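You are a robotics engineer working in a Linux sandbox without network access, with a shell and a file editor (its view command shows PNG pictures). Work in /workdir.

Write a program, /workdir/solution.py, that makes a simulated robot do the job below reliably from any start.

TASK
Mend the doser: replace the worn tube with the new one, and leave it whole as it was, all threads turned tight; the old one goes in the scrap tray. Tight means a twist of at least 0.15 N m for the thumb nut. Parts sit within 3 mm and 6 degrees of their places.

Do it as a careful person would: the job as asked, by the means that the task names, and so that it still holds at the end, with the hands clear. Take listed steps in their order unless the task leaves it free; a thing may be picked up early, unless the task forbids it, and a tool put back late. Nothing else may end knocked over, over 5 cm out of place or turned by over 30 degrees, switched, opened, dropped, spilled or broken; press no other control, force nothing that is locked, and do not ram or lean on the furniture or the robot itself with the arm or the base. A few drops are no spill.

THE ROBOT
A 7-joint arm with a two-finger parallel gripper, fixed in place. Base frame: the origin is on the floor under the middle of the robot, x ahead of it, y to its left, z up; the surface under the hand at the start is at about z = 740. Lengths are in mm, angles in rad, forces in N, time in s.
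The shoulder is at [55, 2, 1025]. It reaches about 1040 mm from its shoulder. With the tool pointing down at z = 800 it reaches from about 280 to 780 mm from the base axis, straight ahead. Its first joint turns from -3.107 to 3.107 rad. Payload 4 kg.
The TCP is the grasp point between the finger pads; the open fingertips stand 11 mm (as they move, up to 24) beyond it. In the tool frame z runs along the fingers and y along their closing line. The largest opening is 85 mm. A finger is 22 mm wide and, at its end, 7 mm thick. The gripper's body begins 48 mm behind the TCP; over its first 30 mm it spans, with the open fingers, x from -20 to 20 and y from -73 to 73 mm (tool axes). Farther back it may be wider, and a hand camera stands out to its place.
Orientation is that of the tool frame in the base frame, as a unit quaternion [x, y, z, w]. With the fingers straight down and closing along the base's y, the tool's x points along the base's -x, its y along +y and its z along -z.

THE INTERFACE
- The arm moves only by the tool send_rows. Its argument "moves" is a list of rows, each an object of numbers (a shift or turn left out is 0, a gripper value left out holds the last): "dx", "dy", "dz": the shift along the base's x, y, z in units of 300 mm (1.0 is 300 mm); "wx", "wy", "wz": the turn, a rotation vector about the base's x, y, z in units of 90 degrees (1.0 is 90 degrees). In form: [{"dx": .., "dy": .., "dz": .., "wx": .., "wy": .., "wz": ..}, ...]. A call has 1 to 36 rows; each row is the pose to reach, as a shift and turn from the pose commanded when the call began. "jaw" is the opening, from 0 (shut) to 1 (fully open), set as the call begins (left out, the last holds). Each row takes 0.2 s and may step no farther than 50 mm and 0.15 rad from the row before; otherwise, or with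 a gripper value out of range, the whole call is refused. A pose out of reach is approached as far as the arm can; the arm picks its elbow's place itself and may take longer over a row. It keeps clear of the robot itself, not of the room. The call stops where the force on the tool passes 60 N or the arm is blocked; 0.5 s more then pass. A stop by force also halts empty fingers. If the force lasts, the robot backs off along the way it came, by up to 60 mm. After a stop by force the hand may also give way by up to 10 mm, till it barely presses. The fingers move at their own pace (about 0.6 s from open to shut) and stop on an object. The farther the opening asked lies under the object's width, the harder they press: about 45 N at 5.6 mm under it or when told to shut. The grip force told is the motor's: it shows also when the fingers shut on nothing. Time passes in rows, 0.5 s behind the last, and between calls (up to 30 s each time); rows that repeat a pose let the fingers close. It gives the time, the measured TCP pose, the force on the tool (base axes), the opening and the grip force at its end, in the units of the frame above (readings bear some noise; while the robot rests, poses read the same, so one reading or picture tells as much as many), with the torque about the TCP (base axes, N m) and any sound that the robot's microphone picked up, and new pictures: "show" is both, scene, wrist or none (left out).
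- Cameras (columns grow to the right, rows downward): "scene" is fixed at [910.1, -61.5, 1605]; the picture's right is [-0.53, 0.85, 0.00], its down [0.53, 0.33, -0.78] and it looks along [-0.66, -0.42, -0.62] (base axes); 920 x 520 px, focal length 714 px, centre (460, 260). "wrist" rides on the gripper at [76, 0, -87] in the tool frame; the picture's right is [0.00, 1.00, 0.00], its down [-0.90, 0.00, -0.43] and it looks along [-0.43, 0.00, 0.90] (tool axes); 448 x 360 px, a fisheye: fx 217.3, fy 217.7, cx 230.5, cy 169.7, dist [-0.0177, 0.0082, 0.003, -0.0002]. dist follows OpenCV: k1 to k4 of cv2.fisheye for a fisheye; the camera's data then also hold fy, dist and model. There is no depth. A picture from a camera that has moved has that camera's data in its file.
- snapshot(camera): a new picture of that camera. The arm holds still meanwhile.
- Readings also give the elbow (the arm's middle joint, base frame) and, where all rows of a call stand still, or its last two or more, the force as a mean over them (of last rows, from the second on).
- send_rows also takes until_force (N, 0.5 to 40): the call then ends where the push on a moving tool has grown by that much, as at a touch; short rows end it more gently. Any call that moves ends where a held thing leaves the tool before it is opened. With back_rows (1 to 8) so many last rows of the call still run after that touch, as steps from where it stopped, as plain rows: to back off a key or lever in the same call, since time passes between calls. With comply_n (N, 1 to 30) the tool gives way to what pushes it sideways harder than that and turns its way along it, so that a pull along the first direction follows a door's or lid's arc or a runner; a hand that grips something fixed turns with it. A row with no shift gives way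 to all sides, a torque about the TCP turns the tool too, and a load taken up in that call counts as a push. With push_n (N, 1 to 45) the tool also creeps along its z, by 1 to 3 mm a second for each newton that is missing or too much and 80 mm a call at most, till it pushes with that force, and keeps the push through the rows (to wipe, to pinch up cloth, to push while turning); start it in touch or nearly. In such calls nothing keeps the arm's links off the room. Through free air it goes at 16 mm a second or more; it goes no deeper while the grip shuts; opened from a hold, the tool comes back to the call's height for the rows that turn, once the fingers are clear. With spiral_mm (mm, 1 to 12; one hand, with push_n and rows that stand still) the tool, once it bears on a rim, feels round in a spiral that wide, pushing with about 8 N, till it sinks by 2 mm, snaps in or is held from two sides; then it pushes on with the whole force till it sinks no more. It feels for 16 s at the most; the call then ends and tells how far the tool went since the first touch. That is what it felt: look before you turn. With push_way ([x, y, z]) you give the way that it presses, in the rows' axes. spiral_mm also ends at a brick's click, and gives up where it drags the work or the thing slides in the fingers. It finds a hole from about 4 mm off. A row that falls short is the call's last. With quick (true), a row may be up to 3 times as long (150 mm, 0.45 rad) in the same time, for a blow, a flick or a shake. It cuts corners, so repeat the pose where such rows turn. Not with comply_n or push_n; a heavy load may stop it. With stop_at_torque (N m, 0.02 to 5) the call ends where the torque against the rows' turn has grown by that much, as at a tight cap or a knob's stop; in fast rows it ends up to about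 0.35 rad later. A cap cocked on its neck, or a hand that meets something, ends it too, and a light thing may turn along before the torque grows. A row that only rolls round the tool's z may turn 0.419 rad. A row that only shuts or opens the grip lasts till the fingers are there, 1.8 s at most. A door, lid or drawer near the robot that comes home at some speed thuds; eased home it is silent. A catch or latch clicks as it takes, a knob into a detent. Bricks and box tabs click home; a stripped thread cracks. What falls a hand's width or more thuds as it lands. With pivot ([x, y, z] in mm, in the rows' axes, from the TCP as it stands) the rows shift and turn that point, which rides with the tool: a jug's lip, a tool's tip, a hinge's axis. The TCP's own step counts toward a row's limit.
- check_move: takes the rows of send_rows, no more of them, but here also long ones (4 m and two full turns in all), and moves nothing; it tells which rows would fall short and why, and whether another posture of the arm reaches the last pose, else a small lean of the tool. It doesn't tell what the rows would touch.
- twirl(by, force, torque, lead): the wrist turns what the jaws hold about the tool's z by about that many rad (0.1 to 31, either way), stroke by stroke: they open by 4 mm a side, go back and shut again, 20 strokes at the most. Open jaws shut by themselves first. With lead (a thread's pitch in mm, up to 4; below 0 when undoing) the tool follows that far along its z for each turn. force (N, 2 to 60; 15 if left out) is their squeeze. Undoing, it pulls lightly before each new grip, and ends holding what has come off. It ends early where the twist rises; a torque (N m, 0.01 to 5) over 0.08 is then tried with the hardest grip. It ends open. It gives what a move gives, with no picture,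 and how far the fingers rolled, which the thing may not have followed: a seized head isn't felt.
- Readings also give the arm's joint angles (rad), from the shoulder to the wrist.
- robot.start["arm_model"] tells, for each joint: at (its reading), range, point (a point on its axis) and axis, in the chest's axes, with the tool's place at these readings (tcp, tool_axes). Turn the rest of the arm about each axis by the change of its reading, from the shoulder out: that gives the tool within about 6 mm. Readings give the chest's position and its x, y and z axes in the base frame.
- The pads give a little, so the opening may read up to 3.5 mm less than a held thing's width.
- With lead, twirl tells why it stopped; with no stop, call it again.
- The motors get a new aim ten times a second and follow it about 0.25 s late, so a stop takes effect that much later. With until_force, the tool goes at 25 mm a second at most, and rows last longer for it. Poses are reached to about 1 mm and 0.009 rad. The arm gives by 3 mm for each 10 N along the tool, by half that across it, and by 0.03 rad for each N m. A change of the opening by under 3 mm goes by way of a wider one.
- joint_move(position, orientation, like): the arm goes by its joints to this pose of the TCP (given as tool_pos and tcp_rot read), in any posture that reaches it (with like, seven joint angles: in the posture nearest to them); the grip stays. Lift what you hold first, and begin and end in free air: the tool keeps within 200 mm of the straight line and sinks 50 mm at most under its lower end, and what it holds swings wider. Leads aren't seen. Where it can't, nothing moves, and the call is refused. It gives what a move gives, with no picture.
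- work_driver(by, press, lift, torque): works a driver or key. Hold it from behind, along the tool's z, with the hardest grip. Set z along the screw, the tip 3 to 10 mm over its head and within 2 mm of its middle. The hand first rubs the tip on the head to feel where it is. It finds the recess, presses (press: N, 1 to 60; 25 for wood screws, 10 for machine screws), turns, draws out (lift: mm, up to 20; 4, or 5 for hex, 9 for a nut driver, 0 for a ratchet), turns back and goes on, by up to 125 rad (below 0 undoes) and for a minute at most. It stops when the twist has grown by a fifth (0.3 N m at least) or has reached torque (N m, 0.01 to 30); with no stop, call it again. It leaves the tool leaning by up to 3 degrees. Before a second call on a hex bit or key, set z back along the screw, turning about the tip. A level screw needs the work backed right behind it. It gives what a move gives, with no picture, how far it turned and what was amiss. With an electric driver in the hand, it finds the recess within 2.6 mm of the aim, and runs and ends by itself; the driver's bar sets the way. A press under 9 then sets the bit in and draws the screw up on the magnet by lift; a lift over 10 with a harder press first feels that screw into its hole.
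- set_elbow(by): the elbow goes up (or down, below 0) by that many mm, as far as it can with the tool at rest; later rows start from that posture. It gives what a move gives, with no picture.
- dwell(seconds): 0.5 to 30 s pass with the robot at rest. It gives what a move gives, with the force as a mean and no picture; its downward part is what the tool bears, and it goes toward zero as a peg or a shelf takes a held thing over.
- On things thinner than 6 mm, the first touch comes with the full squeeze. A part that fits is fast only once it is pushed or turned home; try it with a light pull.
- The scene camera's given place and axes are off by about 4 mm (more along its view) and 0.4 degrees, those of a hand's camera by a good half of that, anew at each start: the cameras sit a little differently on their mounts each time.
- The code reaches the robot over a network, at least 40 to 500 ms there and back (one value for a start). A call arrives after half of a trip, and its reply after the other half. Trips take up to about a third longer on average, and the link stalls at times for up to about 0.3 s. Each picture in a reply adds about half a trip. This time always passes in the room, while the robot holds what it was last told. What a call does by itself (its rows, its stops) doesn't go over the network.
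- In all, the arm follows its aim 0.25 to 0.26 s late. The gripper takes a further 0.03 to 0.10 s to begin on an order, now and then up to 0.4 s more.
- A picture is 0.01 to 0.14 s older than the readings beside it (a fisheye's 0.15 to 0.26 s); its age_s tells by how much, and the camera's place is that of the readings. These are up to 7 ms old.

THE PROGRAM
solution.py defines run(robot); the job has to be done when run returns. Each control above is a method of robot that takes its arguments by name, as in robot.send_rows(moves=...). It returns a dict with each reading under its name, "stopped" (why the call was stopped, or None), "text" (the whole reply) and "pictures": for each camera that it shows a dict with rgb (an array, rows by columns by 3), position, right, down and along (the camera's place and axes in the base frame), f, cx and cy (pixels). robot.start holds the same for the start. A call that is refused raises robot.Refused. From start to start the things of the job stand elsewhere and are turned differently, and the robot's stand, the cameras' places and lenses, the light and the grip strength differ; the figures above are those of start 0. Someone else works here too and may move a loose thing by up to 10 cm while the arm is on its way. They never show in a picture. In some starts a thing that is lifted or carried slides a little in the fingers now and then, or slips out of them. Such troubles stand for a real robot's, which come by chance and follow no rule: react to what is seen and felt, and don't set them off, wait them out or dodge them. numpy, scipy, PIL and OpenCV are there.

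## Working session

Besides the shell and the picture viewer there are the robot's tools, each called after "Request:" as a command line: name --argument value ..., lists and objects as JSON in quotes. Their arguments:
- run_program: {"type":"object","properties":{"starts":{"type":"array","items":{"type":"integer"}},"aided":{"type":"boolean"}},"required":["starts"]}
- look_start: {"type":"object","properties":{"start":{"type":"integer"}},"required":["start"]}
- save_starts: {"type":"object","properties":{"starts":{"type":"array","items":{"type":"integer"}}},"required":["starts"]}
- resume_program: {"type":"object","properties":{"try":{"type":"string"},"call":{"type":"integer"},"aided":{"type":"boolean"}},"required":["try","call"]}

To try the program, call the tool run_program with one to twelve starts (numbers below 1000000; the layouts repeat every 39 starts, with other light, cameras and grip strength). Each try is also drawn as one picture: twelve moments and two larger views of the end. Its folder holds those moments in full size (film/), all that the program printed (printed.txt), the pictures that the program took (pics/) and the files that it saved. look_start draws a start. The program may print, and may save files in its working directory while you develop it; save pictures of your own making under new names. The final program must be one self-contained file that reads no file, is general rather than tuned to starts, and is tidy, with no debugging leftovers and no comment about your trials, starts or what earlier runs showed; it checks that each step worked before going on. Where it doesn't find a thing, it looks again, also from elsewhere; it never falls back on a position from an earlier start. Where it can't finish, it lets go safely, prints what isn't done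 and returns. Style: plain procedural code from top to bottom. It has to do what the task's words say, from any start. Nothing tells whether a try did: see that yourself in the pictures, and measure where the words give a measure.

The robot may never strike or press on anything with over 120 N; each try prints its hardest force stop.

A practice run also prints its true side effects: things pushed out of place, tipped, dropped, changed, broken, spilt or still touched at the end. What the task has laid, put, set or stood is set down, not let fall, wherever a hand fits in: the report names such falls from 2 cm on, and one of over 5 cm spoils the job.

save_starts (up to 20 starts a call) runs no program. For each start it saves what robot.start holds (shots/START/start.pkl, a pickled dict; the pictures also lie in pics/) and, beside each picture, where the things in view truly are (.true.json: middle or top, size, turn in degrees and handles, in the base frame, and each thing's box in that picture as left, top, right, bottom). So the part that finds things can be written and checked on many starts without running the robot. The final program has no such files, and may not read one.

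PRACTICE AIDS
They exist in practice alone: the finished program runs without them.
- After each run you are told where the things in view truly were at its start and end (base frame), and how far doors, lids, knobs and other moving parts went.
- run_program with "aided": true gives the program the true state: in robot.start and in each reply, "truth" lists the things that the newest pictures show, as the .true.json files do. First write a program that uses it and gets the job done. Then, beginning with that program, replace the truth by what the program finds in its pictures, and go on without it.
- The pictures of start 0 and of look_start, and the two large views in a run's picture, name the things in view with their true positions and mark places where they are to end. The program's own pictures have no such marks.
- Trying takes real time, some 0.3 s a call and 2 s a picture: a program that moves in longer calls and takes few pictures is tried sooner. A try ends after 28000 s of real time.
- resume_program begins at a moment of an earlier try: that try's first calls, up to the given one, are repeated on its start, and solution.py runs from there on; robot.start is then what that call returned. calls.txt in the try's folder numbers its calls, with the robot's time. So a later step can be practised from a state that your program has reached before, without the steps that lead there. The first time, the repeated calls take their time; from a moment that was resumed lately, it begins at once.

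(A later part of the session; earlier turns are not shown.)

View /workdir/v/a.png

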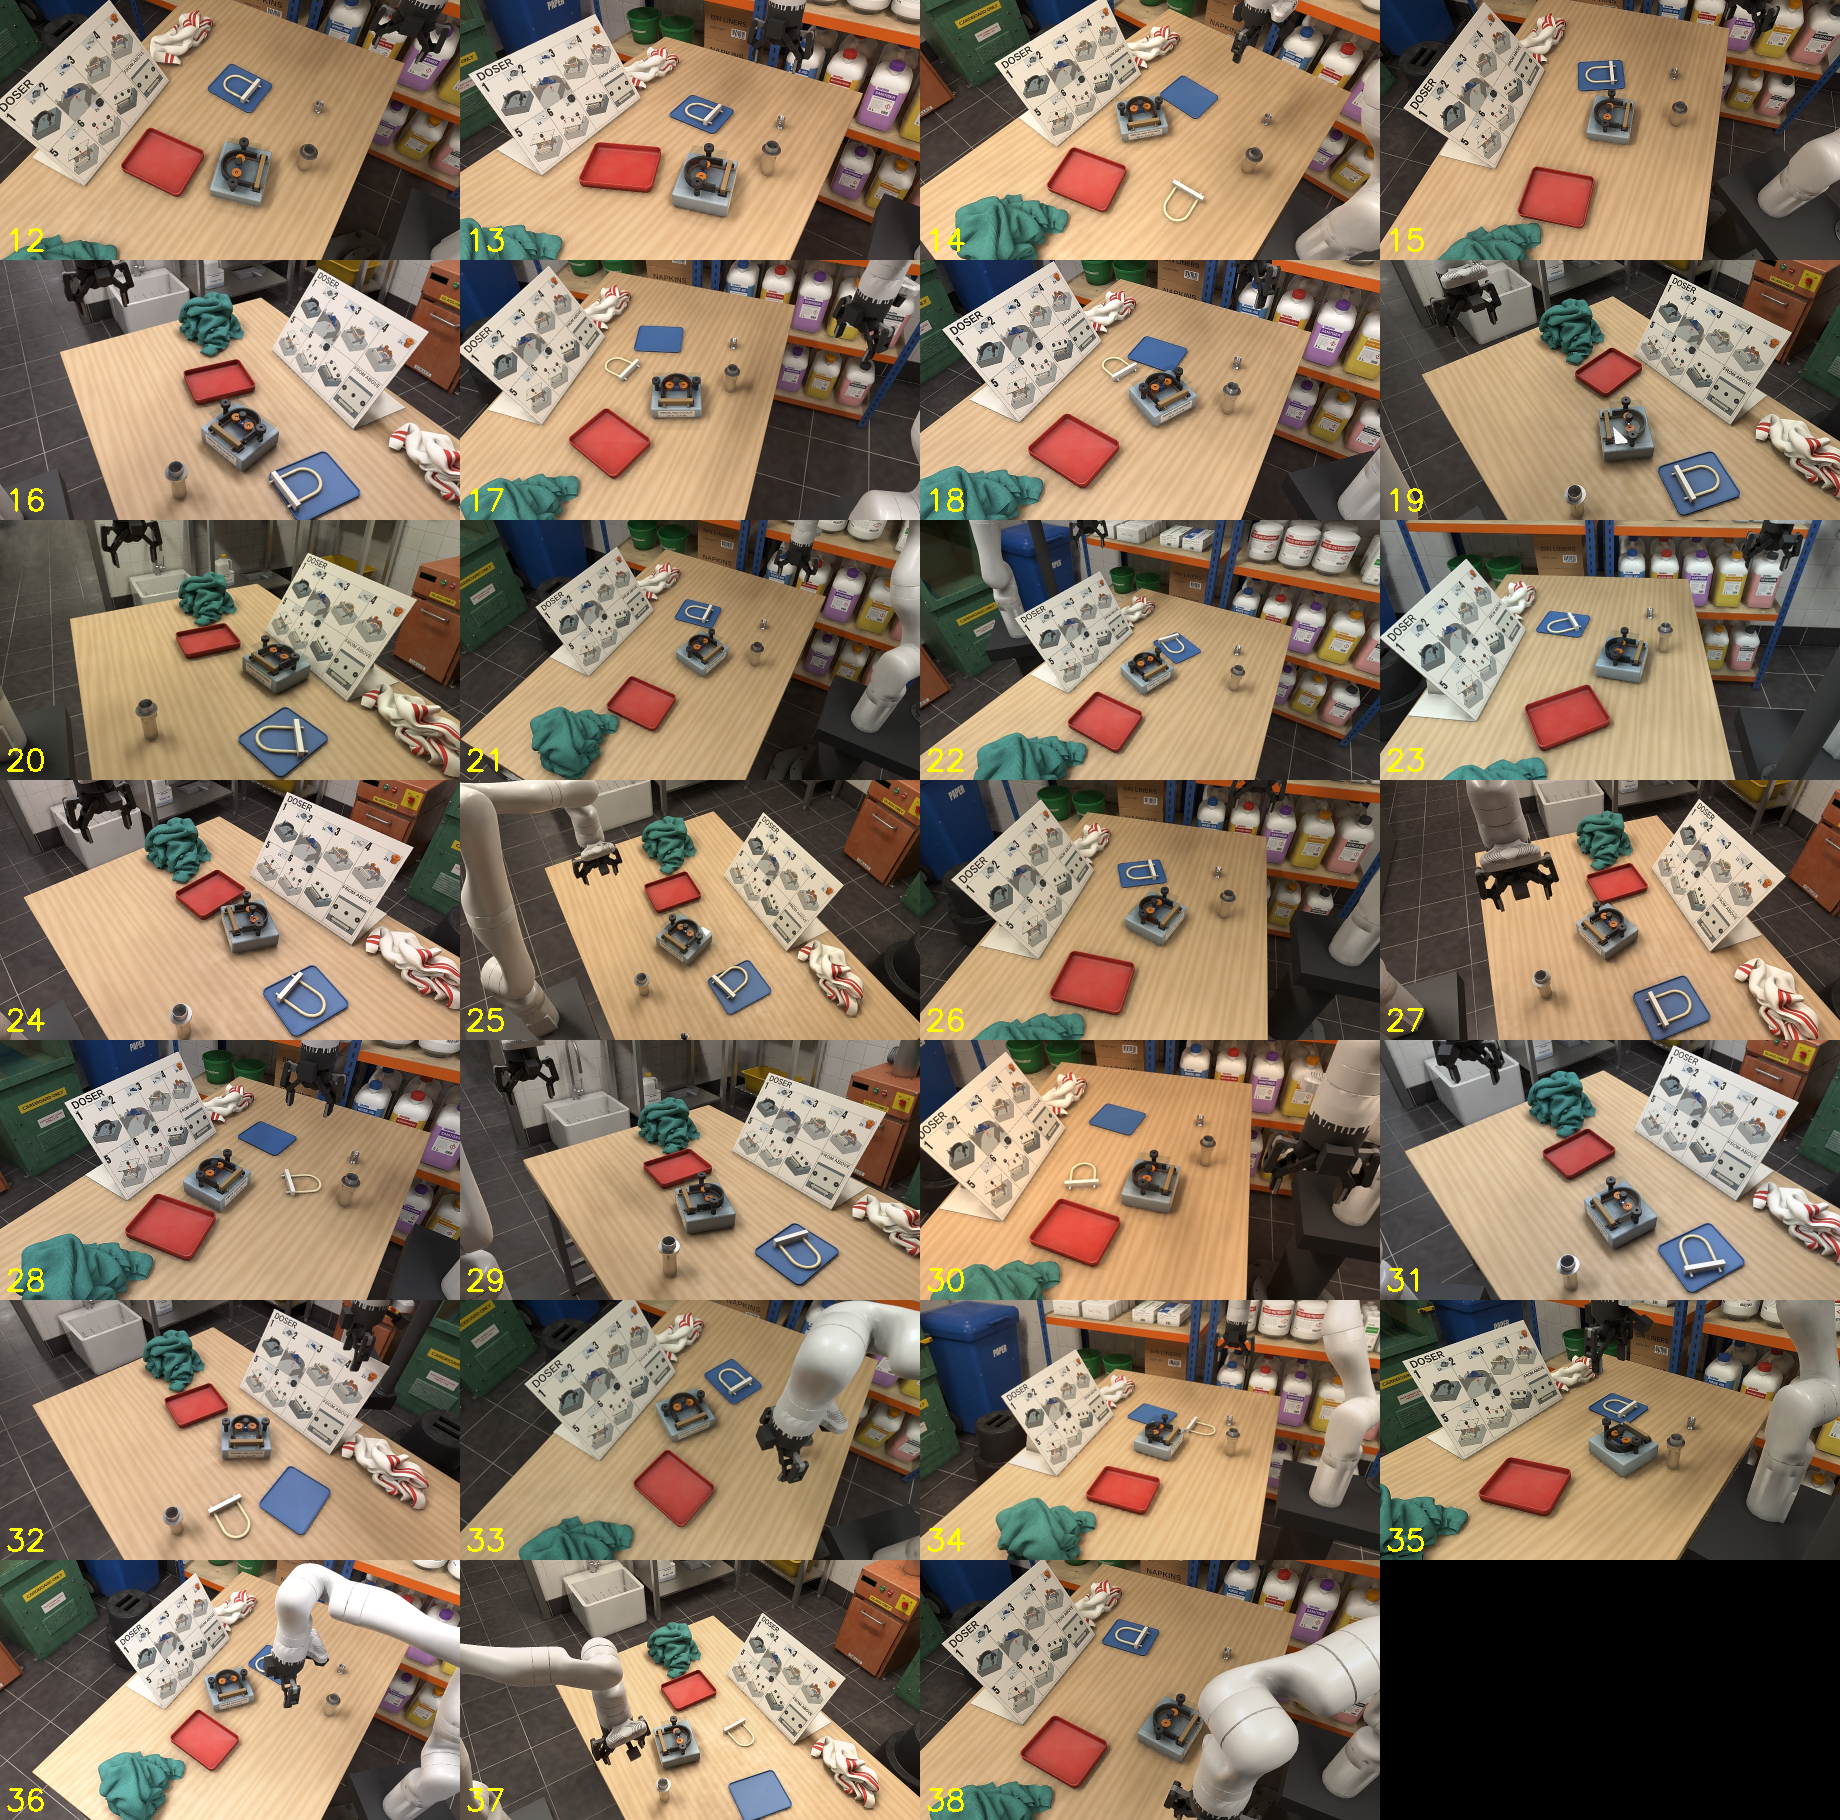

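```bash
cd /workdir; cat > base.py <<'E'
import numpy as np, cv2, pickle
from scipy.spatial.transform import Rotation as Rot
S={}
def note(r):
    S['r']=r; S['p']=np.array(r['tool_pos'],float); S['R']=Rot.from_quat(r['tcp_rot']).as_matrix()
    return r
def down(yaw):
    c,s=np.cos(yaw),np.sin(yaw)
    return np.array([[c,s,0],[s,-c,0],[0,0,-1.]])
def yaw_of(R): return np.arctan2(R[1,0],R[0,0])
def wrap(a): return (a+np.pi)%(2*np.pi)-np.pi
def row(d,w=(0,0,0)):
    return dict(dx=d[0]/300,dy=d[1]/300,dz=d[2]/300,wx=w[0]/(np.pi/2),wy=w[1]/(np.pi/2),wz=w[2]/(np.pi/2))
def go(p=None,R=None,step=45,hold=0,**kw):
    robot=S['robot']
    p=S['p'] if p is None else np.array(p,float); R=S['R'] if R is None else R
    d=p-S['p']; w=Rot.from_matrix(R@S['R'].T).as_rotvec()
    n=int(max(1,np.ceil(np.linalg.norm(d)/step),np.ceil(np.linalg.norm(w)/0.14)))
    n=min(n,36-hold)
    rows=[row(d*k/n,w*k/n) for k in range(1,n+1)]
    return note(robot.send_rows(moves=rows+rows[-1:]*hold,**kw))
def jaw(mm,**kw):
    return note(S['robot'].send_rows(moves=[row((0,0,0))],jaw=mm/85,**kw))
def show(tag,full=False):
    r=S['r']
    print(tag,'t',r['t'],'p',r['tool_pos'],'yaw %.1f'%np.degrees(yaw_of(S['R'])),'z',S['R'][:2,2].round(3),'F',r['contact_force'],'T',r['torque'],'w',r['gripper_width'],'g',r['grasp_force'],'q7',r['joint angles'][6],'stop',r['stopped'])
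    if full: print('   ',[l for l in r['text'].split('\n') if l.split(':')[0] not in ('t','tool_pos','tcp_rot','contact_force','torque','gripper_width','grasp_force','joint angles','elbow','chest position','chest axes')], [k for k in r if k not in S['robot'].start])
def truth(r,name): return [x for x in r['truth'] if x['name']==name]
def tr(names=('thumb nut','pump cover','roller','rotor','worn tube','new tube','doser')):
    r=S['robot'].snapshot(camera='wrist')
    print('   TRUTH',[(x['name'],x['centre'],x['yaw'],x['tilt']) for x in r['truth'] if x['name'] in names])
    return r
E
cat > e1.py <<'E'
def run(robot):
    import os,sys
    print(os.getcwd(), [a for a in dir(robot) if not a.startswith('_')])
    S['robot']=robot; note(robot.start)
    print(robot.start['truth'])
    c=np.array(truth(robot.start,'rotor')[0]['centre']); a=np.radians(truth(robot.start,'rotor')[0]['yaw'])
    ex=np.array([np.cos(a),np.sin(a),0]); ey=np.array([-np.sin(a),np.cos(a),0]); c[2]=0
    up=np.array([0,0,1.])
    go(c+up*950,down(a-np.pi/2)); show('a'); r=robot.snapshot(camera='wrist'); print(r.keys(), r['text'])
    go(c+up*870,down(a-np.pi/2)); show('a'); robot.snapshot(camera='wrist')
    go(c+up*870+ey*40,down(a-np.pi/2)); show('a'); robot.snapshot(camera='wrist')
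    go(c+up*870-ey*40,down(a-np.pi/2)); show('a'); robot.snapshot(camera='wrist')
    go(c+up*870,down(a)); show('a'); robot.snapshot(camera='wrist')
    go(c+up*870,down(a-np.pi/2)); 
    go(c+up*870,down(a-np.pi)); show('a'); robot.snapshot(camera='wrist'); robot.snapshot(camera='scene')
    go(c+up*900,down(a-np.pi/2)); 
    n=truth(robot.start,'new tube')[0]; c=np.array(n['centre']); a=np.radians(n['yaw']);c[2]=0
    ex=np.array([np.cos(a),np.sin(a),0]); ey=np.array([-np.sin(a),np.cos(a),0])
    go(c+up*900,down(a-np.pi/2)); show('a'); robot.snapshot(camera='wrist')
    go(c+up*800+ey*30,down(a-np.pi/2)); show('a'); robot.snapshot(camera='wrist')
    go(c+up*800-ey*30,down(a)); show('a'); robot.snapshot(camera='wrist')
    for w in (60,40,25,12,0):
        jaw(w); show('j',True); robot.snapshot(camera='wrist')
    robot.snapshot(camera='scene')
E
cat base.py e1.py > solution.py
```

```text
(no output)
```

Request:
run_program --starts '[0]' --aided true

```text
start 0: the program ran to its end; ended at 42 s after 32 calls; force stops 0; side effects: none; picture: runs/003_start0/film.png
truly, at the start (base frame, mm): doser middle [59.0, -646.0, 784.0], turned 153.0 degrees; new tube middle [-149.0, -622.0, 754.0], turned -167.0 degrees; rotor middle [55.0, -654.0, 800.0], turned 153.0 degrees; pump cover middle [55.0, -654.0, 826.0], turned 153.0 degrees; roller middle [74.0, -663.0, 802.0], turned 153.0 degrees; roller middle [36.0, -644.0, 802.0], turned 153.0 degrees; thumb nut middle [108.0, -681.0, 827.0], turned 153.0 degrees; thumb nut middle [2.0, -626.0, 827.0], turned 153.0 degrees; worn tube middle [63.0, -638.0, 800.0], turned 153.0 degrees; scrap top [351.0, -653.0, 744.0], turned 178.0 degrees; pump barrel middle [0.0, -310.0, 791.0],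 turned -173.0 degrees; pump spring middle [-200.0, -350.0, 758.0], turned -168.0 degrees; blue spares tray middle [-149.0, -621.0, 744.0], turned -167.0 degrees
truly, at the end (base frame, mm): doser middle [59.0, -646.0, 784.0], turned 153.0 degrees; new tube middle [-149.0, -622.0, 754.0], turned -167.0 degrees; rotor middle [55.0, -654.0, 800.0], turned 153.0 degrees; pump cover middle [55.0, -654.0, 826.0], turned 153.0 degrees; roller middle [74.0, -663.0, 802.0], turned 153.0 degrees; roller middle [36.0, -644.0, 802.0], turned 153.0 degrees; thumb nut middle [108.0, -681.0, 827.0], turned 153.0 degrees; thumb nut middle [2.0, -626.0, 827.0], turned 153.0 degrees; worn tube middle [63.0, -638.0, 800.0], turned 153.0 degrees; scrap top [351.0, -653.0, 744.0], turned 178.0 degrees; blue spares tray middle [-149.0, -621.0, 744.0], turned -167.0 degrees; pump spring middle [-200.0, -350.0, 758.0], turned -168.0 degrees; glass cloth middle [-257.0, -877.0, 767.0], its own corners [[-300.0, -839.0, 741.0], [-386.0, -848.0, 746.0], [-285.0, -912.0, 741.0], [-140.0, -822.0, 751.0]], 17% lying open; pump barrel middle [0.0, -310.0, 791.0], turned -173.0 degrees; doser leaflet middle [128.0, -900.0, 873.0], turned -177.0 degrees
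, -0.2, 0.0] T [-0.04, 0.02, -0.04] w 85.2 g 0.0 q7 -3.065 stop None
a t 8.7 p [53.7, -649.8, 900.8] yaw 65.5 z [-0.004  0.002] F [0.0, -0.2, -0.1] T [-0.01, -0.01, -0.02] w 85.2 g 0.0 q7 -3.067 stop None
a t 10.7 p [73.4, -618.9, 870.7] yaw 63.3 z [ 0.004 -0.01 ] F [0.3, -0.1, 0.0] T [0.0, 0.0, 0.0] w 85.2 g 0.0 q7 -2.991 stop None
a t 14.7 p [55.8, -654.5, 870.7] yaw 153.0 z [-0.004  0.001] F [0.0, -0.2, 0.8] T [0.02, 0.01, -0.01] w 85.2 g 0.1 q7 -1.543 stop None
a t 19.9 p [54.2, -654.2, 869.8] yaw 65.3 z [-0.001 -0.003] F [0.4, -0.7, -0.2] T [0.0, -0.04, 0.0] w 85.2 g 0.0 q7 -3.058 stop None
a t 24.4 p [-151.1, -620.9, 899.1] yaw 103.2 z [0.006 0.001] F [0.7, -0.2, 0.9] T [0.01, 0.04, -0.02] w 85.2 g 0.1 q7 -2.131 stop None
a t 26.6 p [-140.7, -651.4, 800.2] yaw 102.8 z [-0.006 -0.001] F [-0.6, -0.1, -0.8] T [-0.01, -0.04, 0.02] w 85.2 g 0.1 q7 -2.199 stop None
a t 30.6 p [-155.3, -592.5, 800.5] yaw -166.9 z [ 0.002 -0.004] F [-1.0, -0.1, 1.1] T [-0.01, 0.0, -0.01] w 85.2 g 0.1 q7 -0.394 stop None
j t 32.6 p [-155.6, -592.4, 800.2] yaw -167.1 z [ 0.003 -0.006] F [0.1, -0.5, -0.3] T [0.04, 0.0, 0.02] w 60.2 g 0.1 q7 -0.4 stop None
    ['mean force: [-0.12, 0.0, 0.33]', "joints allow a turn about the tool's z of: [2.618, -4.363]"] ['mean force', "joints allow a turn about the tool's z of"]
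j t 34.6 p [-155.5, -592.5, 800.2] yaw -167.0 z [ 0.003 -0.006] F [0.0, 0.0, -0.1] T [0.04, 0.03, -0.02] w 40.3 g 0.0 q7 -0.4 stop None
    ['mean force: [0.05, 0.25, -0.09]', "joints allow a turn about the tool's z of: [2.618, -4.363]"] ['mean force', "joints allow a turn about the tool's z of"]
j t 36.6 p [-155.6, -592.4, 800.2] yaw -167.1 z [ 0.003 -0.006] F [0.4, 0.3, 0.7] T [0.01, 0.02, 0.0] w 25.2 g 0.1 q7 -0.4 stop None
    ['mean force: [-0.13, 0.28, -0.1]', "joints allow a turn about the tool's z of: [2.618, -4.363]"] ['mean force', "joints allow a turn about the tool's z of"]
j t 38.6 p [-155.5, -592.5, 800.2] yaw -167.0 z [ 0.003 -0.006] F [-0.3, -1.1, -0.5] T [0.0, -0.04, 0.0] w 12.4 g 0.1 q7 -0.4 stop None
    ['mean force: [0.25, 0.06, 0.2]', "joints allow a turn about the tool's z of: [2.618, -4.363]"] ['mean force', "joints allow a turn about the tool's z of"]
j t 40.6 p [-155.6, -592.4, 800.2] yaw -167.1 z [ 0.003 -0.006] F [0.2, -0.9, 0.4] T [-0.01, 0.0, -0.01] w 0.0 g 33.4 q7 -0.4 stop None
    ['mean force: [0.31, 0.19, -0.05]', "joints allow a turn about the tool's z of: [2.618, -4.363]"] ['mean force', "joints allow a turn about the tool's z of"]
```

```bash
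cd /workdir; R=runs/003_start0; ls $R $R/pics; head -c 600 $R/printed.txt; echo; grep -v "^\[{" $R/printed.txt | cut -c1-400| head -20; cut -c1-200 $R/calls.txt | head -8; cat > mont.py <<'E'
import sys,cv2,numpy as np
# mont.py out cols scale files...
out,cols,sc=sys.argv[1],int(sys.argv[2]),float(sys.argv[3])
ims=[]
for f in sys.argv[4:]:
    im=cv2.resize(cv2.imread(f),None,fx=sc,fy=sc,interpolation=cv2.INTER_CUBIC if sc>1 else cv2.INTER_AREA)
    cv2.putText(im,f.split('/')[-1][:-4],(5,18),0,0.6,(0,255,255),1); ims.append(im)
h=max(i.shape[0] for i in ims);w=max(i.shape[1] for i in ims)
ims=[cv2.copyMakeBorder(i,0,h-i.shape[0],0,w-i.shape[1],0) for i in ims]
while len(ims)%cols: ims.append(ims[0]*0)
cv2.imwrite(out,np.vstack([np.hstack(ims[r:r+cols]) for r in range(0,len(ims),cols)]))
E
python3 mont.py v/a.png 2 2 $(ls $R/pics/*wrist.png | sed -n '2,5p')
```

```text
runs/003_start0:
calls.txt
film
film.png
pics
printed.txt
solution.py

runs/003_start0/pics:
000_scene.json
000_scene.png
000_wrist.json
000_wrist.png
002_wrist.json
002_wrist.png
005_wrist.json
005_wrist.png
007_wrist.json
007_wrist.png
010_wrist.json
010_wrist.png
012_wrist.json
012_wrist.png
016_wrist.json
016_wrist.png
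017_scene.json
017_scene.png
020_wrist.json
020_wrist.png
023_wrist.json
023_wrist.png
025_wrist.json
025_wrist.png
028_wrist.json
028_wrist.png
030_wrist.json
030_wrist.png
032_wrist.json
032_wrist.png
035_wrist.json
035_wrist.png
037_wrist.json
037_wrist.png
038_scene.json
038_scene.png
/workdir/runs/003_start0 ['Refused', 'start']
[{'name': 'doser', 'centre': [59.0, -646.0, 784.0], 'size': [150.0, 135.0, 88.0], 'yaw': 153.0, 'tilt': 0, 'foot_top_z': [740.0, 828.0]}, {'name': 'new tube', 'centre': [-149.0, -622.0, 754.0], 'size': [98.0, 116.0, 23.0], 'yaw': -167.0, 'tilt': 0, 'foot_top_z': [743.0, 766.0]}, {'name': 'rotor', 'centre': [55.0, -654.0, 800.0], 'size': [56.0, 14.0, 20.0], 'yaw': 153.0, 'tilt': 0, 'foot_top_z': [790.0, 810.0]}, {'name': 'pump cover', 'centre': [55.0, -654.0, 826.0], 'size': [146.0, 92.0, 24.0], 'yaw': 153.0, 'tilt': 0, 'foot_top_z': [814.0, 838.0]}
/workdir/runs/003_start0 ['Refused', 'start']
a t 4.7 p [49.0, -639.7, 956.5] yaw 68.7 z [-0.002  0.003] F [0.4, -0.2, 0.7] T [0.01, 0.03, 0.0] w 85.2 g 0.0 q7 -3.06 stop None
dict_keys(['stopped', 'text', 'taken', 'truth', 'pictures']) taken
a t 6.9 p [54.3, -649.0, 902.5] yaw 65.5 z [-0.004 -0.   ] F [0.2, -0.2, 0.0] T [-0.04, 0.02, -0.04] w 85.2 g 0.0 q7 -3.065 stop None
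a t 8.7 p [53.7, -649.8, 900.8] yaw 65.5 z [-0.004  0.002] F [0.0, -0.2, -0.1] T [-0.01, -0.01, -0.02] w 85.2 g 0.0 q7 -3.067 stop None
a t 10.7 p [73.4, -618.9, 870.7] yaw 63.3 z [ 0.004 -0.01 ] F [0.3, -0.1, 0.0] T [0.0, 0.0, 0.0] w 85.2 g 0.0 q7 -2.991 stop None
a t 14.7 p [55.8, -654.5, 870.7] yaw 153.0 z [-0.004  0.001] F [0.0, -0.2, 0.8] T [0.02, 0.01, -0.01] w 85.2 g 0.1 q7 -1.543 stop None
a t 19.9 p [54.2, -654.2, 869.8] yaw 65.3 z [-0.001 -0.003] F [0.4, -0.7, -0.2] T [0.0, -0.04, 0.0] w 85.2 g 0.0 q7 -3.058 stop None
a t 24.4 p [-151.1, -620.9, 899.1] yaw 103.2 z [0.006 0.001] F [0.7, -0.2, 0.9] T [0.01, 0.04, -0.02] w 85.2 g 0.1 q7 -2.131 stop None
a t 26.6 p [-140.7, -651.4, 800.2] yaw 102.8 z [-0.006 -0.001] F [-0.6, -0.1, -0.8] T [-0.01, -0.04, 0.02] w 85.2 g 0.1 q7 -2.199 stop None
a t 30.6 p [-155.3, -592.5, 800.5] yaw -166.9 z [ 0.002 -0.004] F [-1.0, -0.1, 1.1] T [-0.01, 0.0, -0.01] w 85.2 g 0.1 q7 -0.394 stop None
j t 32.6 p [-155.6, -592.4, 800.2] yaw -167.1 z [ 0.003 -0.006] F [0.1, -0.5, -0.3] T [0.04, 0.0, 0.02] w 60.2 g 0.1 q7 -0.4 stop None
    ['mean force: [-0.12, 0.0, 0.33]', "joints allow a turn about the tool's z of: [2.618, -4.363]"] ['mean force', "joints allow a turn about the tool's z of"]
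j t 34.6 p [-155.5, -592.5, 800.2] yaw -167.0 z [ 0.003 -0.006] F [0.0, 0.0, -0.1] T [0.04, 0.03, -0.02] w 40.3 g 0.0 q7 -0.4 stop None
    ['mean force: [0.05, 0.25, -0.09]', "joints allow a turn about the tool's z of: [2.618, -4.363]"] ['mean force', "joints allow a turn about the tool's z of"]
j t 36.6 p [-155.6, -592.4, 800.2] yaw -167.1 z [ 0.003 -0.006] F [0.4, 0.3, 0.7] T [0.01, 0.02, 0.0] w 25.2 g 0.1 q7 -0.4 stop None
    ['mean force: [-0.13, 0.28, -0.1]', "joints allow a turn about the tool's z of: [2.618, -4.363]"] ['mean force', "joints allow a turn about the tool's z of"]
j t 38.6 p [-155.5, -592.5, 800.2] yaw -167.0 z [ 0.003 -0.006] F [-0.3, -1.1, -0.5] T [0.0, -0.04, 0.0] w 12.4 g 0.1 q7 -0.4 stop None
    ['mean force: [0.25, 0.06, 0.2]', "joints allow a turn about the tool's z of: [2.618, -4.363]"] ['mean force', "joints allow a turn about the tool's z of"]
j t 40.6 p [-155.6, -592.4, 800.2] yaw -167.1 z [ 0.003 -0.006] F [0.2, -0.9, 0.4] T [-0.01, 0.0, -0.01] w 0.0 g 33.4 q7 -0.4 stop None
1 4.7 s send_rows
2 5.1 s snapshot
3 6.9 s send_rows
4 7.3 s snapshot
5 8.7 s send_rows
6 9.1 s snapshot
7 10.7 s send_rows
8 11.2 s snapshot
```

View /workdir/v/a.png

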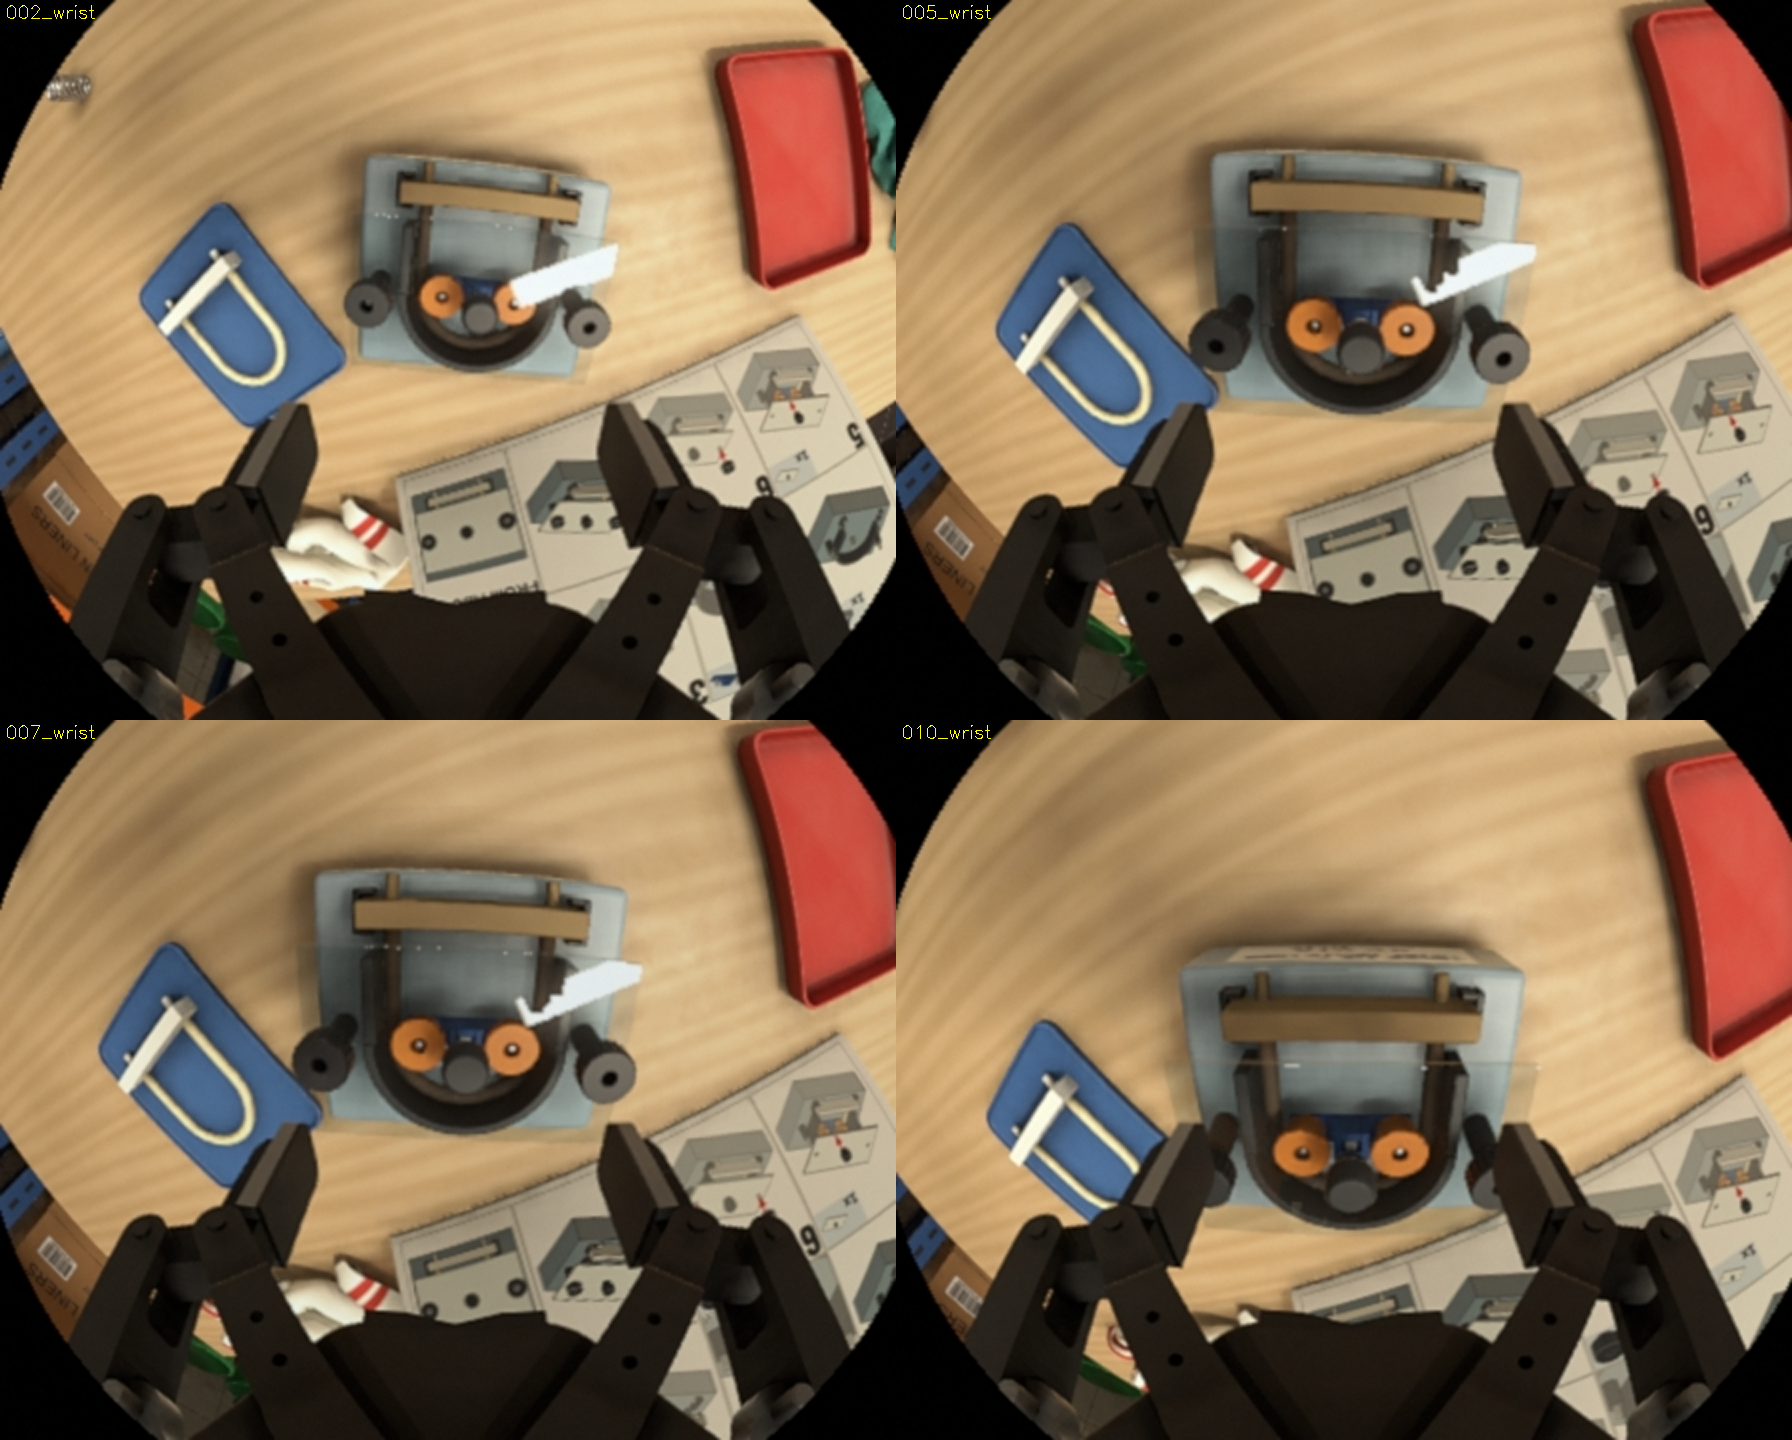

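```bash
cd /workdir; R=runs/003_start0/pics; python3 mont.py v/a.png 3 1.4 $R/012_wrist.png $R/023_wrist.png $R/025_wrist.png $R/030_wrist.png $R/032_wrist.png $R/035_wrist.png; python3 -c "
import cv2
a=cv2.imread('$R/038_scene.png');b=cv2.imread('$R/017_scene.png')
import numpy as np
cv2.imwrite('v/b.png',cv2.resize(np.hstack([a[0:300,380:640],b[0:300,320:580]]),None,fx=2.5,fy=2.5))"
```

```text
(no output)
```

View /workdir/v/a.png

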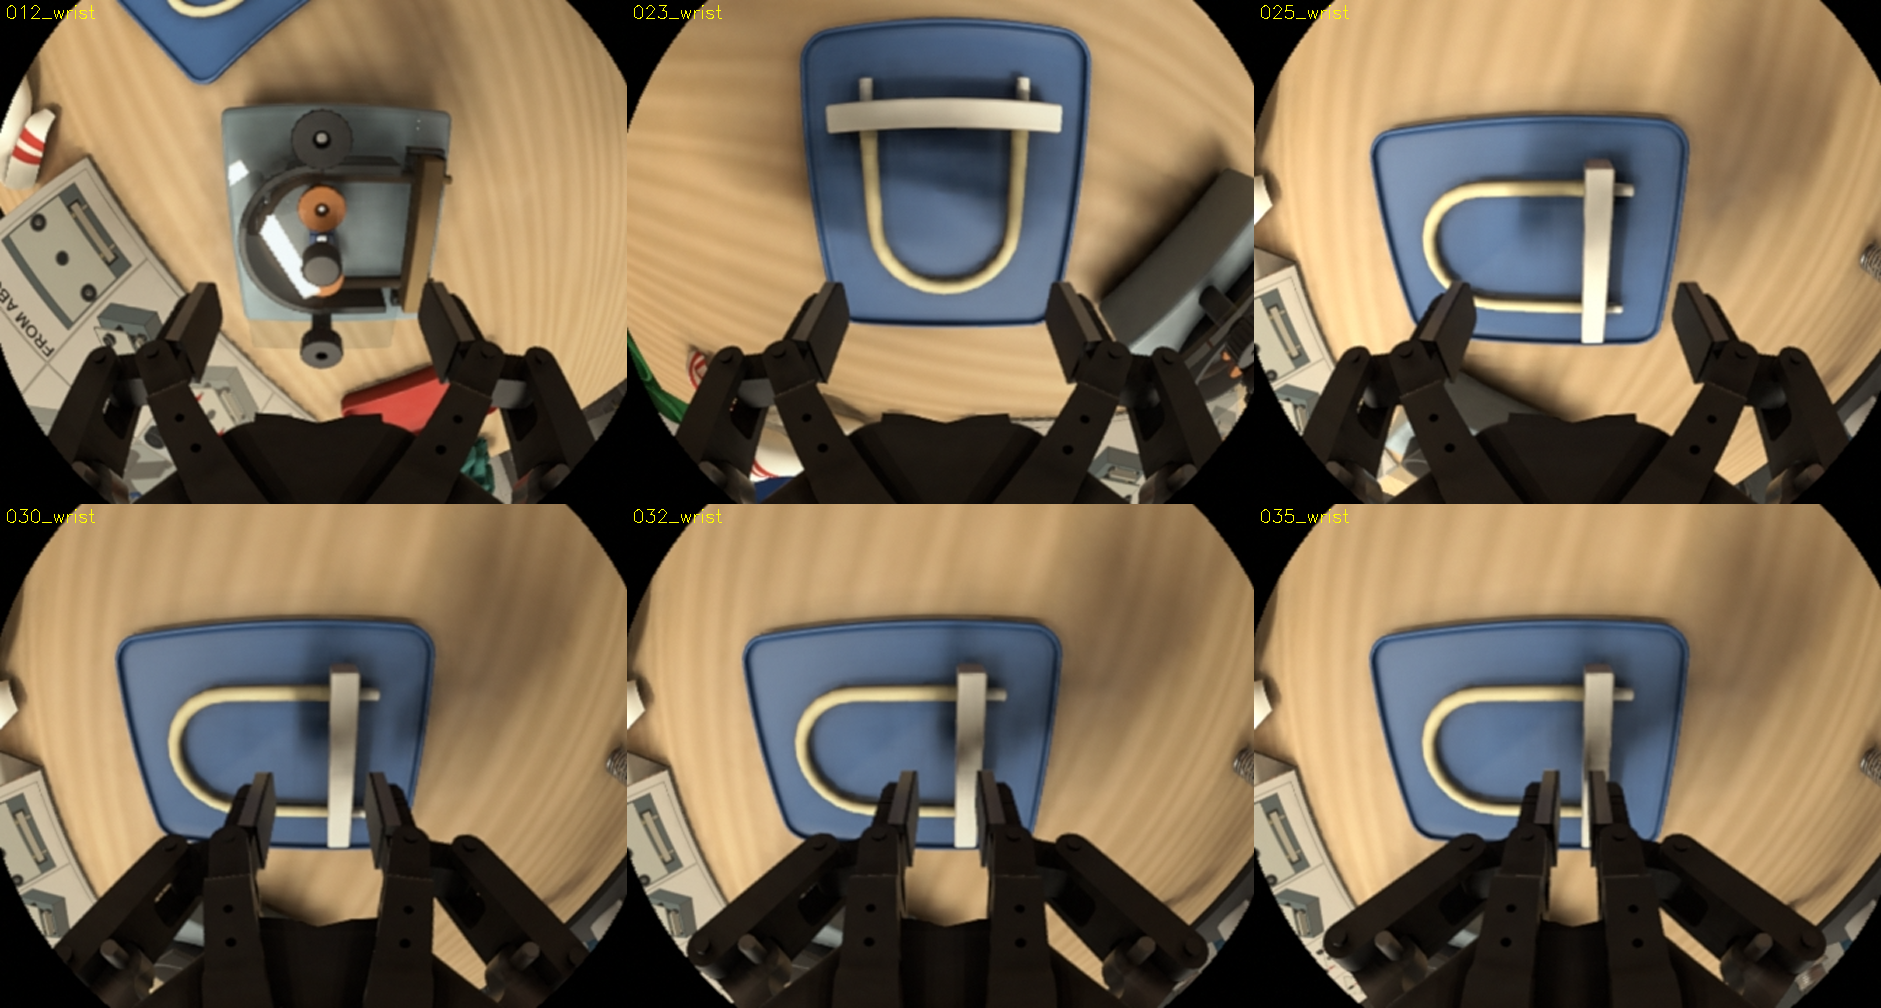

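View /workdir/v/b.png

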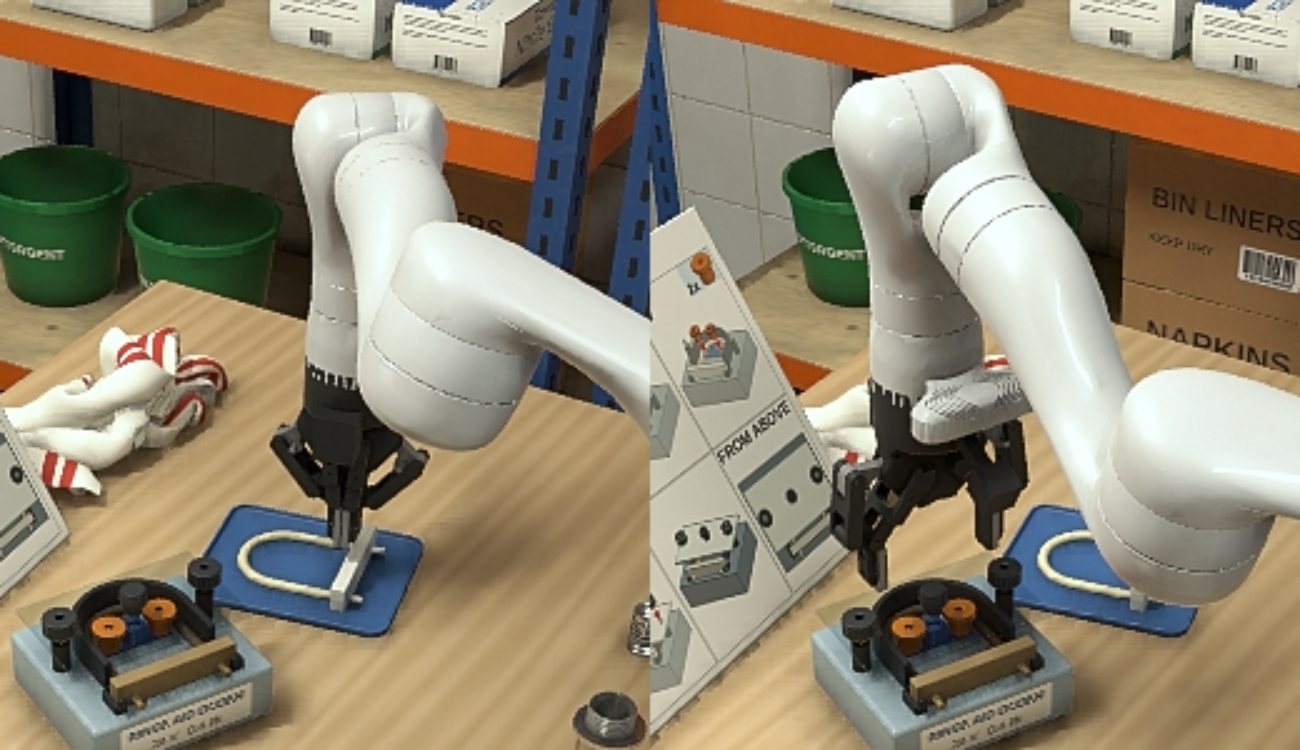

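```bash
cd /workdir; cat >> base.py <<'E'
def settle(p,R,n=4,v=False):
    go(p,R)
    for k in range(n):
        e=np.array(p)-S['p']; w=Rot.from_matrix(R@S['R'].T).as_rotvec()
        if v: print('  err',e.round(2),w.round(4))
        if np.linalg.norm(e)<0.2 and np.linalg.norm(w)<0.003: break
        go(p,R)
def dz(d,step=45,**kw):
    n=int(max(1,np.ceil(abs(d)/step)))
    return note(S['robot'].send_rows(moves=[row((0,0,d*k/n)) for k in range(1,n+1)],**kw))
c=np.array([55.,-653.6,0]); a=np.radians(152.8)
ex=np.array([np.cos(a),np.sin(a),0]); ey=np.array([-np.sin(a),np.cos(a),0]); up=np.array([0,0,1.])
E
cat > e2.py <<'E'
def run(robot):
    S['robot']=robot; note(robot.start)
    settle([100,-480,800],down(np.pi),v=True); jaw(25)
    dz(-50,until_force=3); show('touch25',True)
    note(robot.dwell(seconds=0.5)); show('dw',True)
    dz(0); show('zero')
    dz(3); show('up3')
    dz(-6,step=0.5,until_force=2); show('touch25slow',True)
    dz(0); show('zero')
    dz(20); jaw(85); dz(-50,step=2,until_force=2); show('touch85',True)
    dz(150)
    R=down(a+np.pi/2)
    n=c+60*ex
    settle(n+up*880,R,v=True); jaw(40); tr(('doser',))
    settle(n+up*847,R,v=True); show('at nut'); robot.snapshot(camera='wrist')
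    jaw(22); show('j22',True)
    jaw(0); show('j0',True); robot.snapshot(camera='wrist')
    for k in range(3):
        note(robot.twirl(by=-25,force=30,lead=-1.0)); show('twirl',True); tr(('thumb nut','doser'))
        if S['r']['grasp_force']>3: break
    robot.snapshot(camera='scene')
E
cat base.py e2.py > solution.py
```

```text
(no output)
```

Request:
run_program --starts '[0]' --aided true

```text
start 0: the program ran to its end; ended at 248 s after 39 calls; force stops 0; side effects: dp nut1 is still touched; picture: runs/004_start0/film.png
truly, at the start (base frame, mm): doser middle [59.0, -646.0, 784.0], turned 153.0 degrees; new tube middle [-149.0, -622.0, 754.0], turned -167.0 degrees; rotor middle [55.0, -654.0, 800.0], turned 153.0 degrees; pump cover middle [55.0, -654.0, 826.0], turned 153.0 degrees; roller middle [74.0, -663.0, 802.0], turned 153.0 degrees; roller middle [36.0, -644.0, 802.0], turned 153.0 degrees; thumb nut middle [108.0, -681.0, 827.0], turned 153.0 degrees; thumb nut middle [2.0, -626.0, 827.0], turned 153.0 degrees; worn tube middle [63.0, -638.0, 800.0], turned 153.0 degrees; scrap top [351.0, -653.0, 744.0], turned 178.0 degrees; pump barrel middle [0.0, -310.0, 791.0], turned -173.0 degrees; pump spring middle [-200.0, -350.0, 758.0], turned -168.0 degrees; blue spares tray middle [-149.0, -621.0, 744.0], turned -167.0 degrees
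truly, at the end (base frame, mm): doser middle [59.0, -645.0, 784.0], turned 153.0 degrees; new tube middle [-149.0, -622.0, 754.0], turned -167.0 degrees; rotor middle [55.0, -653.0, 800.0], turned 153.0 degrees; pump cover middle [55.0, -653.0, 826.0], turned 153.0 degrees; roller middle [73.0, -663.0, 802.0], turned 153.0 degrees; roller middle [36.0, -644.0, 802.0], turned 153.0 degrees; thumb nut middle [108.0, -681.0, 827.0], turned 153.0 degrees; thumb nut middle [2.0, -627.0, 838.0], turned 172.0 degrees; worn tube middle [62.0, -638.0, 800.0], turned 153.0 degrees; scrap top [351.0, -653.0, 744.0], turned 178.0 degrees; blue spares tray middle [-149.0, -621.0, 744.0], turned -167.0 degrees; doser leaflet middle [128.0, -900.0, 873.0], turned -177.0 degrees; pump barrel middle [0.0, -310.0, 791.0], turned -173.0 degrees; pump spring middle [-200.0, -350.0, 758.0], turned -168.0 degrees; scrap tray middle [351.0, -653.0, 752.0], turned 178.0 degrees; glass cloth middle [-257.0, -877.0, 767.0], its own corners [[-300.0, -839.0, 741.0], [-386.0, -848.0, 746.0], [-285.0, -912.0, 741.0], [-140.0, -822.0, 751.0]], 17% lying open
ped in row 19']
  err [-0.56 -1.37 -0.5 ] [-0.0031  0.0051 -0.0023]
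  err [ 0.24  0.03 -0.3 ] [ 0.0048 -0.0041  0.0022]
  err [-0.36  0.83 -0.7 ] [-0.0004  0.0045  0.0022]
  err [-0.06 -0.07  0.8 ] [-0.0024 -0.0038 -0.005 ]
   TRUTH [('doser', [59.0, -646.0, 784.0], 153.0, 0)]
  err [-1.16 -1.27  0.1 ] [ 0.001  -0.0017  0.0022]
  err [ 1.84  0.73 -0.4 ] [-0.0014  0.0062 -0.0023]
  err [-1.26  0.73  0.2 ] [ 0.0038 -0.0024 -0.0023]
  err [ 0.94  0.23 -0.1 ] [-0.0017 -0.001   0.0022]
at nut t 43.8 p [0.8, -626.2, 847.4] yaw -117.3 z [-0.001  0.002] F [0.3, 0.3, -0.5] T [-0.01, 0.0, 0.0] w 39.5 g 0.0 q7 -0.503 stop None
j22 t 45.8 p [1.8, -625.9, 847.5] yaw -117.3 z [-0.001  0.002] F [0.7, 0.1, -0.4] T [0.0, 0.02, 0.01] w 24.9 g 17.0 q7 -0.503 stop None
    ['mean force: [0.26, -0.16, 0.15]', "joints allow a turn about the tool's z of: [2.967, -3.84]"] ['mean force', "joints allow a turn about the tool's z of"]
j0 t 47.2 p [1.8, -625.9, 847.5] yaw -117.3 z [-0.001  0.002] F [-0.6, 0.3, -0.1] T [0.03, 0.03, 0.02] w 24.9 g 42.6 q7 -0.503 stop None
    ['mean force: [-0.23, 0.0, 0.16]', "joints allow a turn about the tool's z of: [2.967, -3.84]"] ['mean force', "joints allow a turn about the tool's z of"]
twirl t 124.6 p [1.6, -626.0, 849.9] yaw 82.8 z [-0.007  0.005] F [0.6, 0.3, -1.2] T [0.0, -0.03, 0.05] w 37.5 g 0.0 q7 2.861 stop None
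    ['mean force: [-0.14, 0.25, -0.07]', 'fingers rolled: -16.057', 'strokes: 6'] ['mean force', 'fingers rolled', 'strokes']
   TRUTH [('doser', [59.0, -646.0, 784.0], 153.0, 0), ('thumb nut', [108.0, -681.0, 827.0], 153.0, 0), ('thumb nut', [1.0, -626.0, 830.0], -7.0, 0)]
twirl t 194.5 p [1.4, -626.7, 853.6] yaw 82.8 z [ 0.001 -0.007] F [-0.3, 1.7, -1.0] T [0.02, -0.04, -0.01] w 37.5 g 0.1 q7 2.913 stop None
    ['mean force: [-0.04, -0.23, -0.07]', 'fingers rolled: -12.566', 'strokes: 5'] ['mean force', 'fingers rolled', 'strokes']
   TRUTH [('doser', [59.0, -646.0, 784.0], 153.0, 0), ('thumb nut', [108.0, -681.0, 827.0], 153.0, 0), ('thumb nut', [1.0, -626.0, 832.0], -8.0, 0)]
twirl t 246.6 p [2.0, -627.3, 860.3] yaw 82.5 z [0.006 0.002] F [0.5, 0.3, 1.0] T [-0.01, 0.0, 0.01] w 25.0 g 44.5 q7 2.932 stop it has come off its thread and is still held
    ['fingers rolled: -9.425', 'strokes: 4', 'stopped: it has come off its thread and is still held'] ['fingers rolled', 'strokes']
   TRUTH [('doser', [59.0, -645.0, 784.0], 153.0, 0), ('thumb nut', [108.0, -681.0, 827.0], 153.0, 0), ('thumb nut', [2.0, -627.0, 838.0], 172.0, 0)]
```

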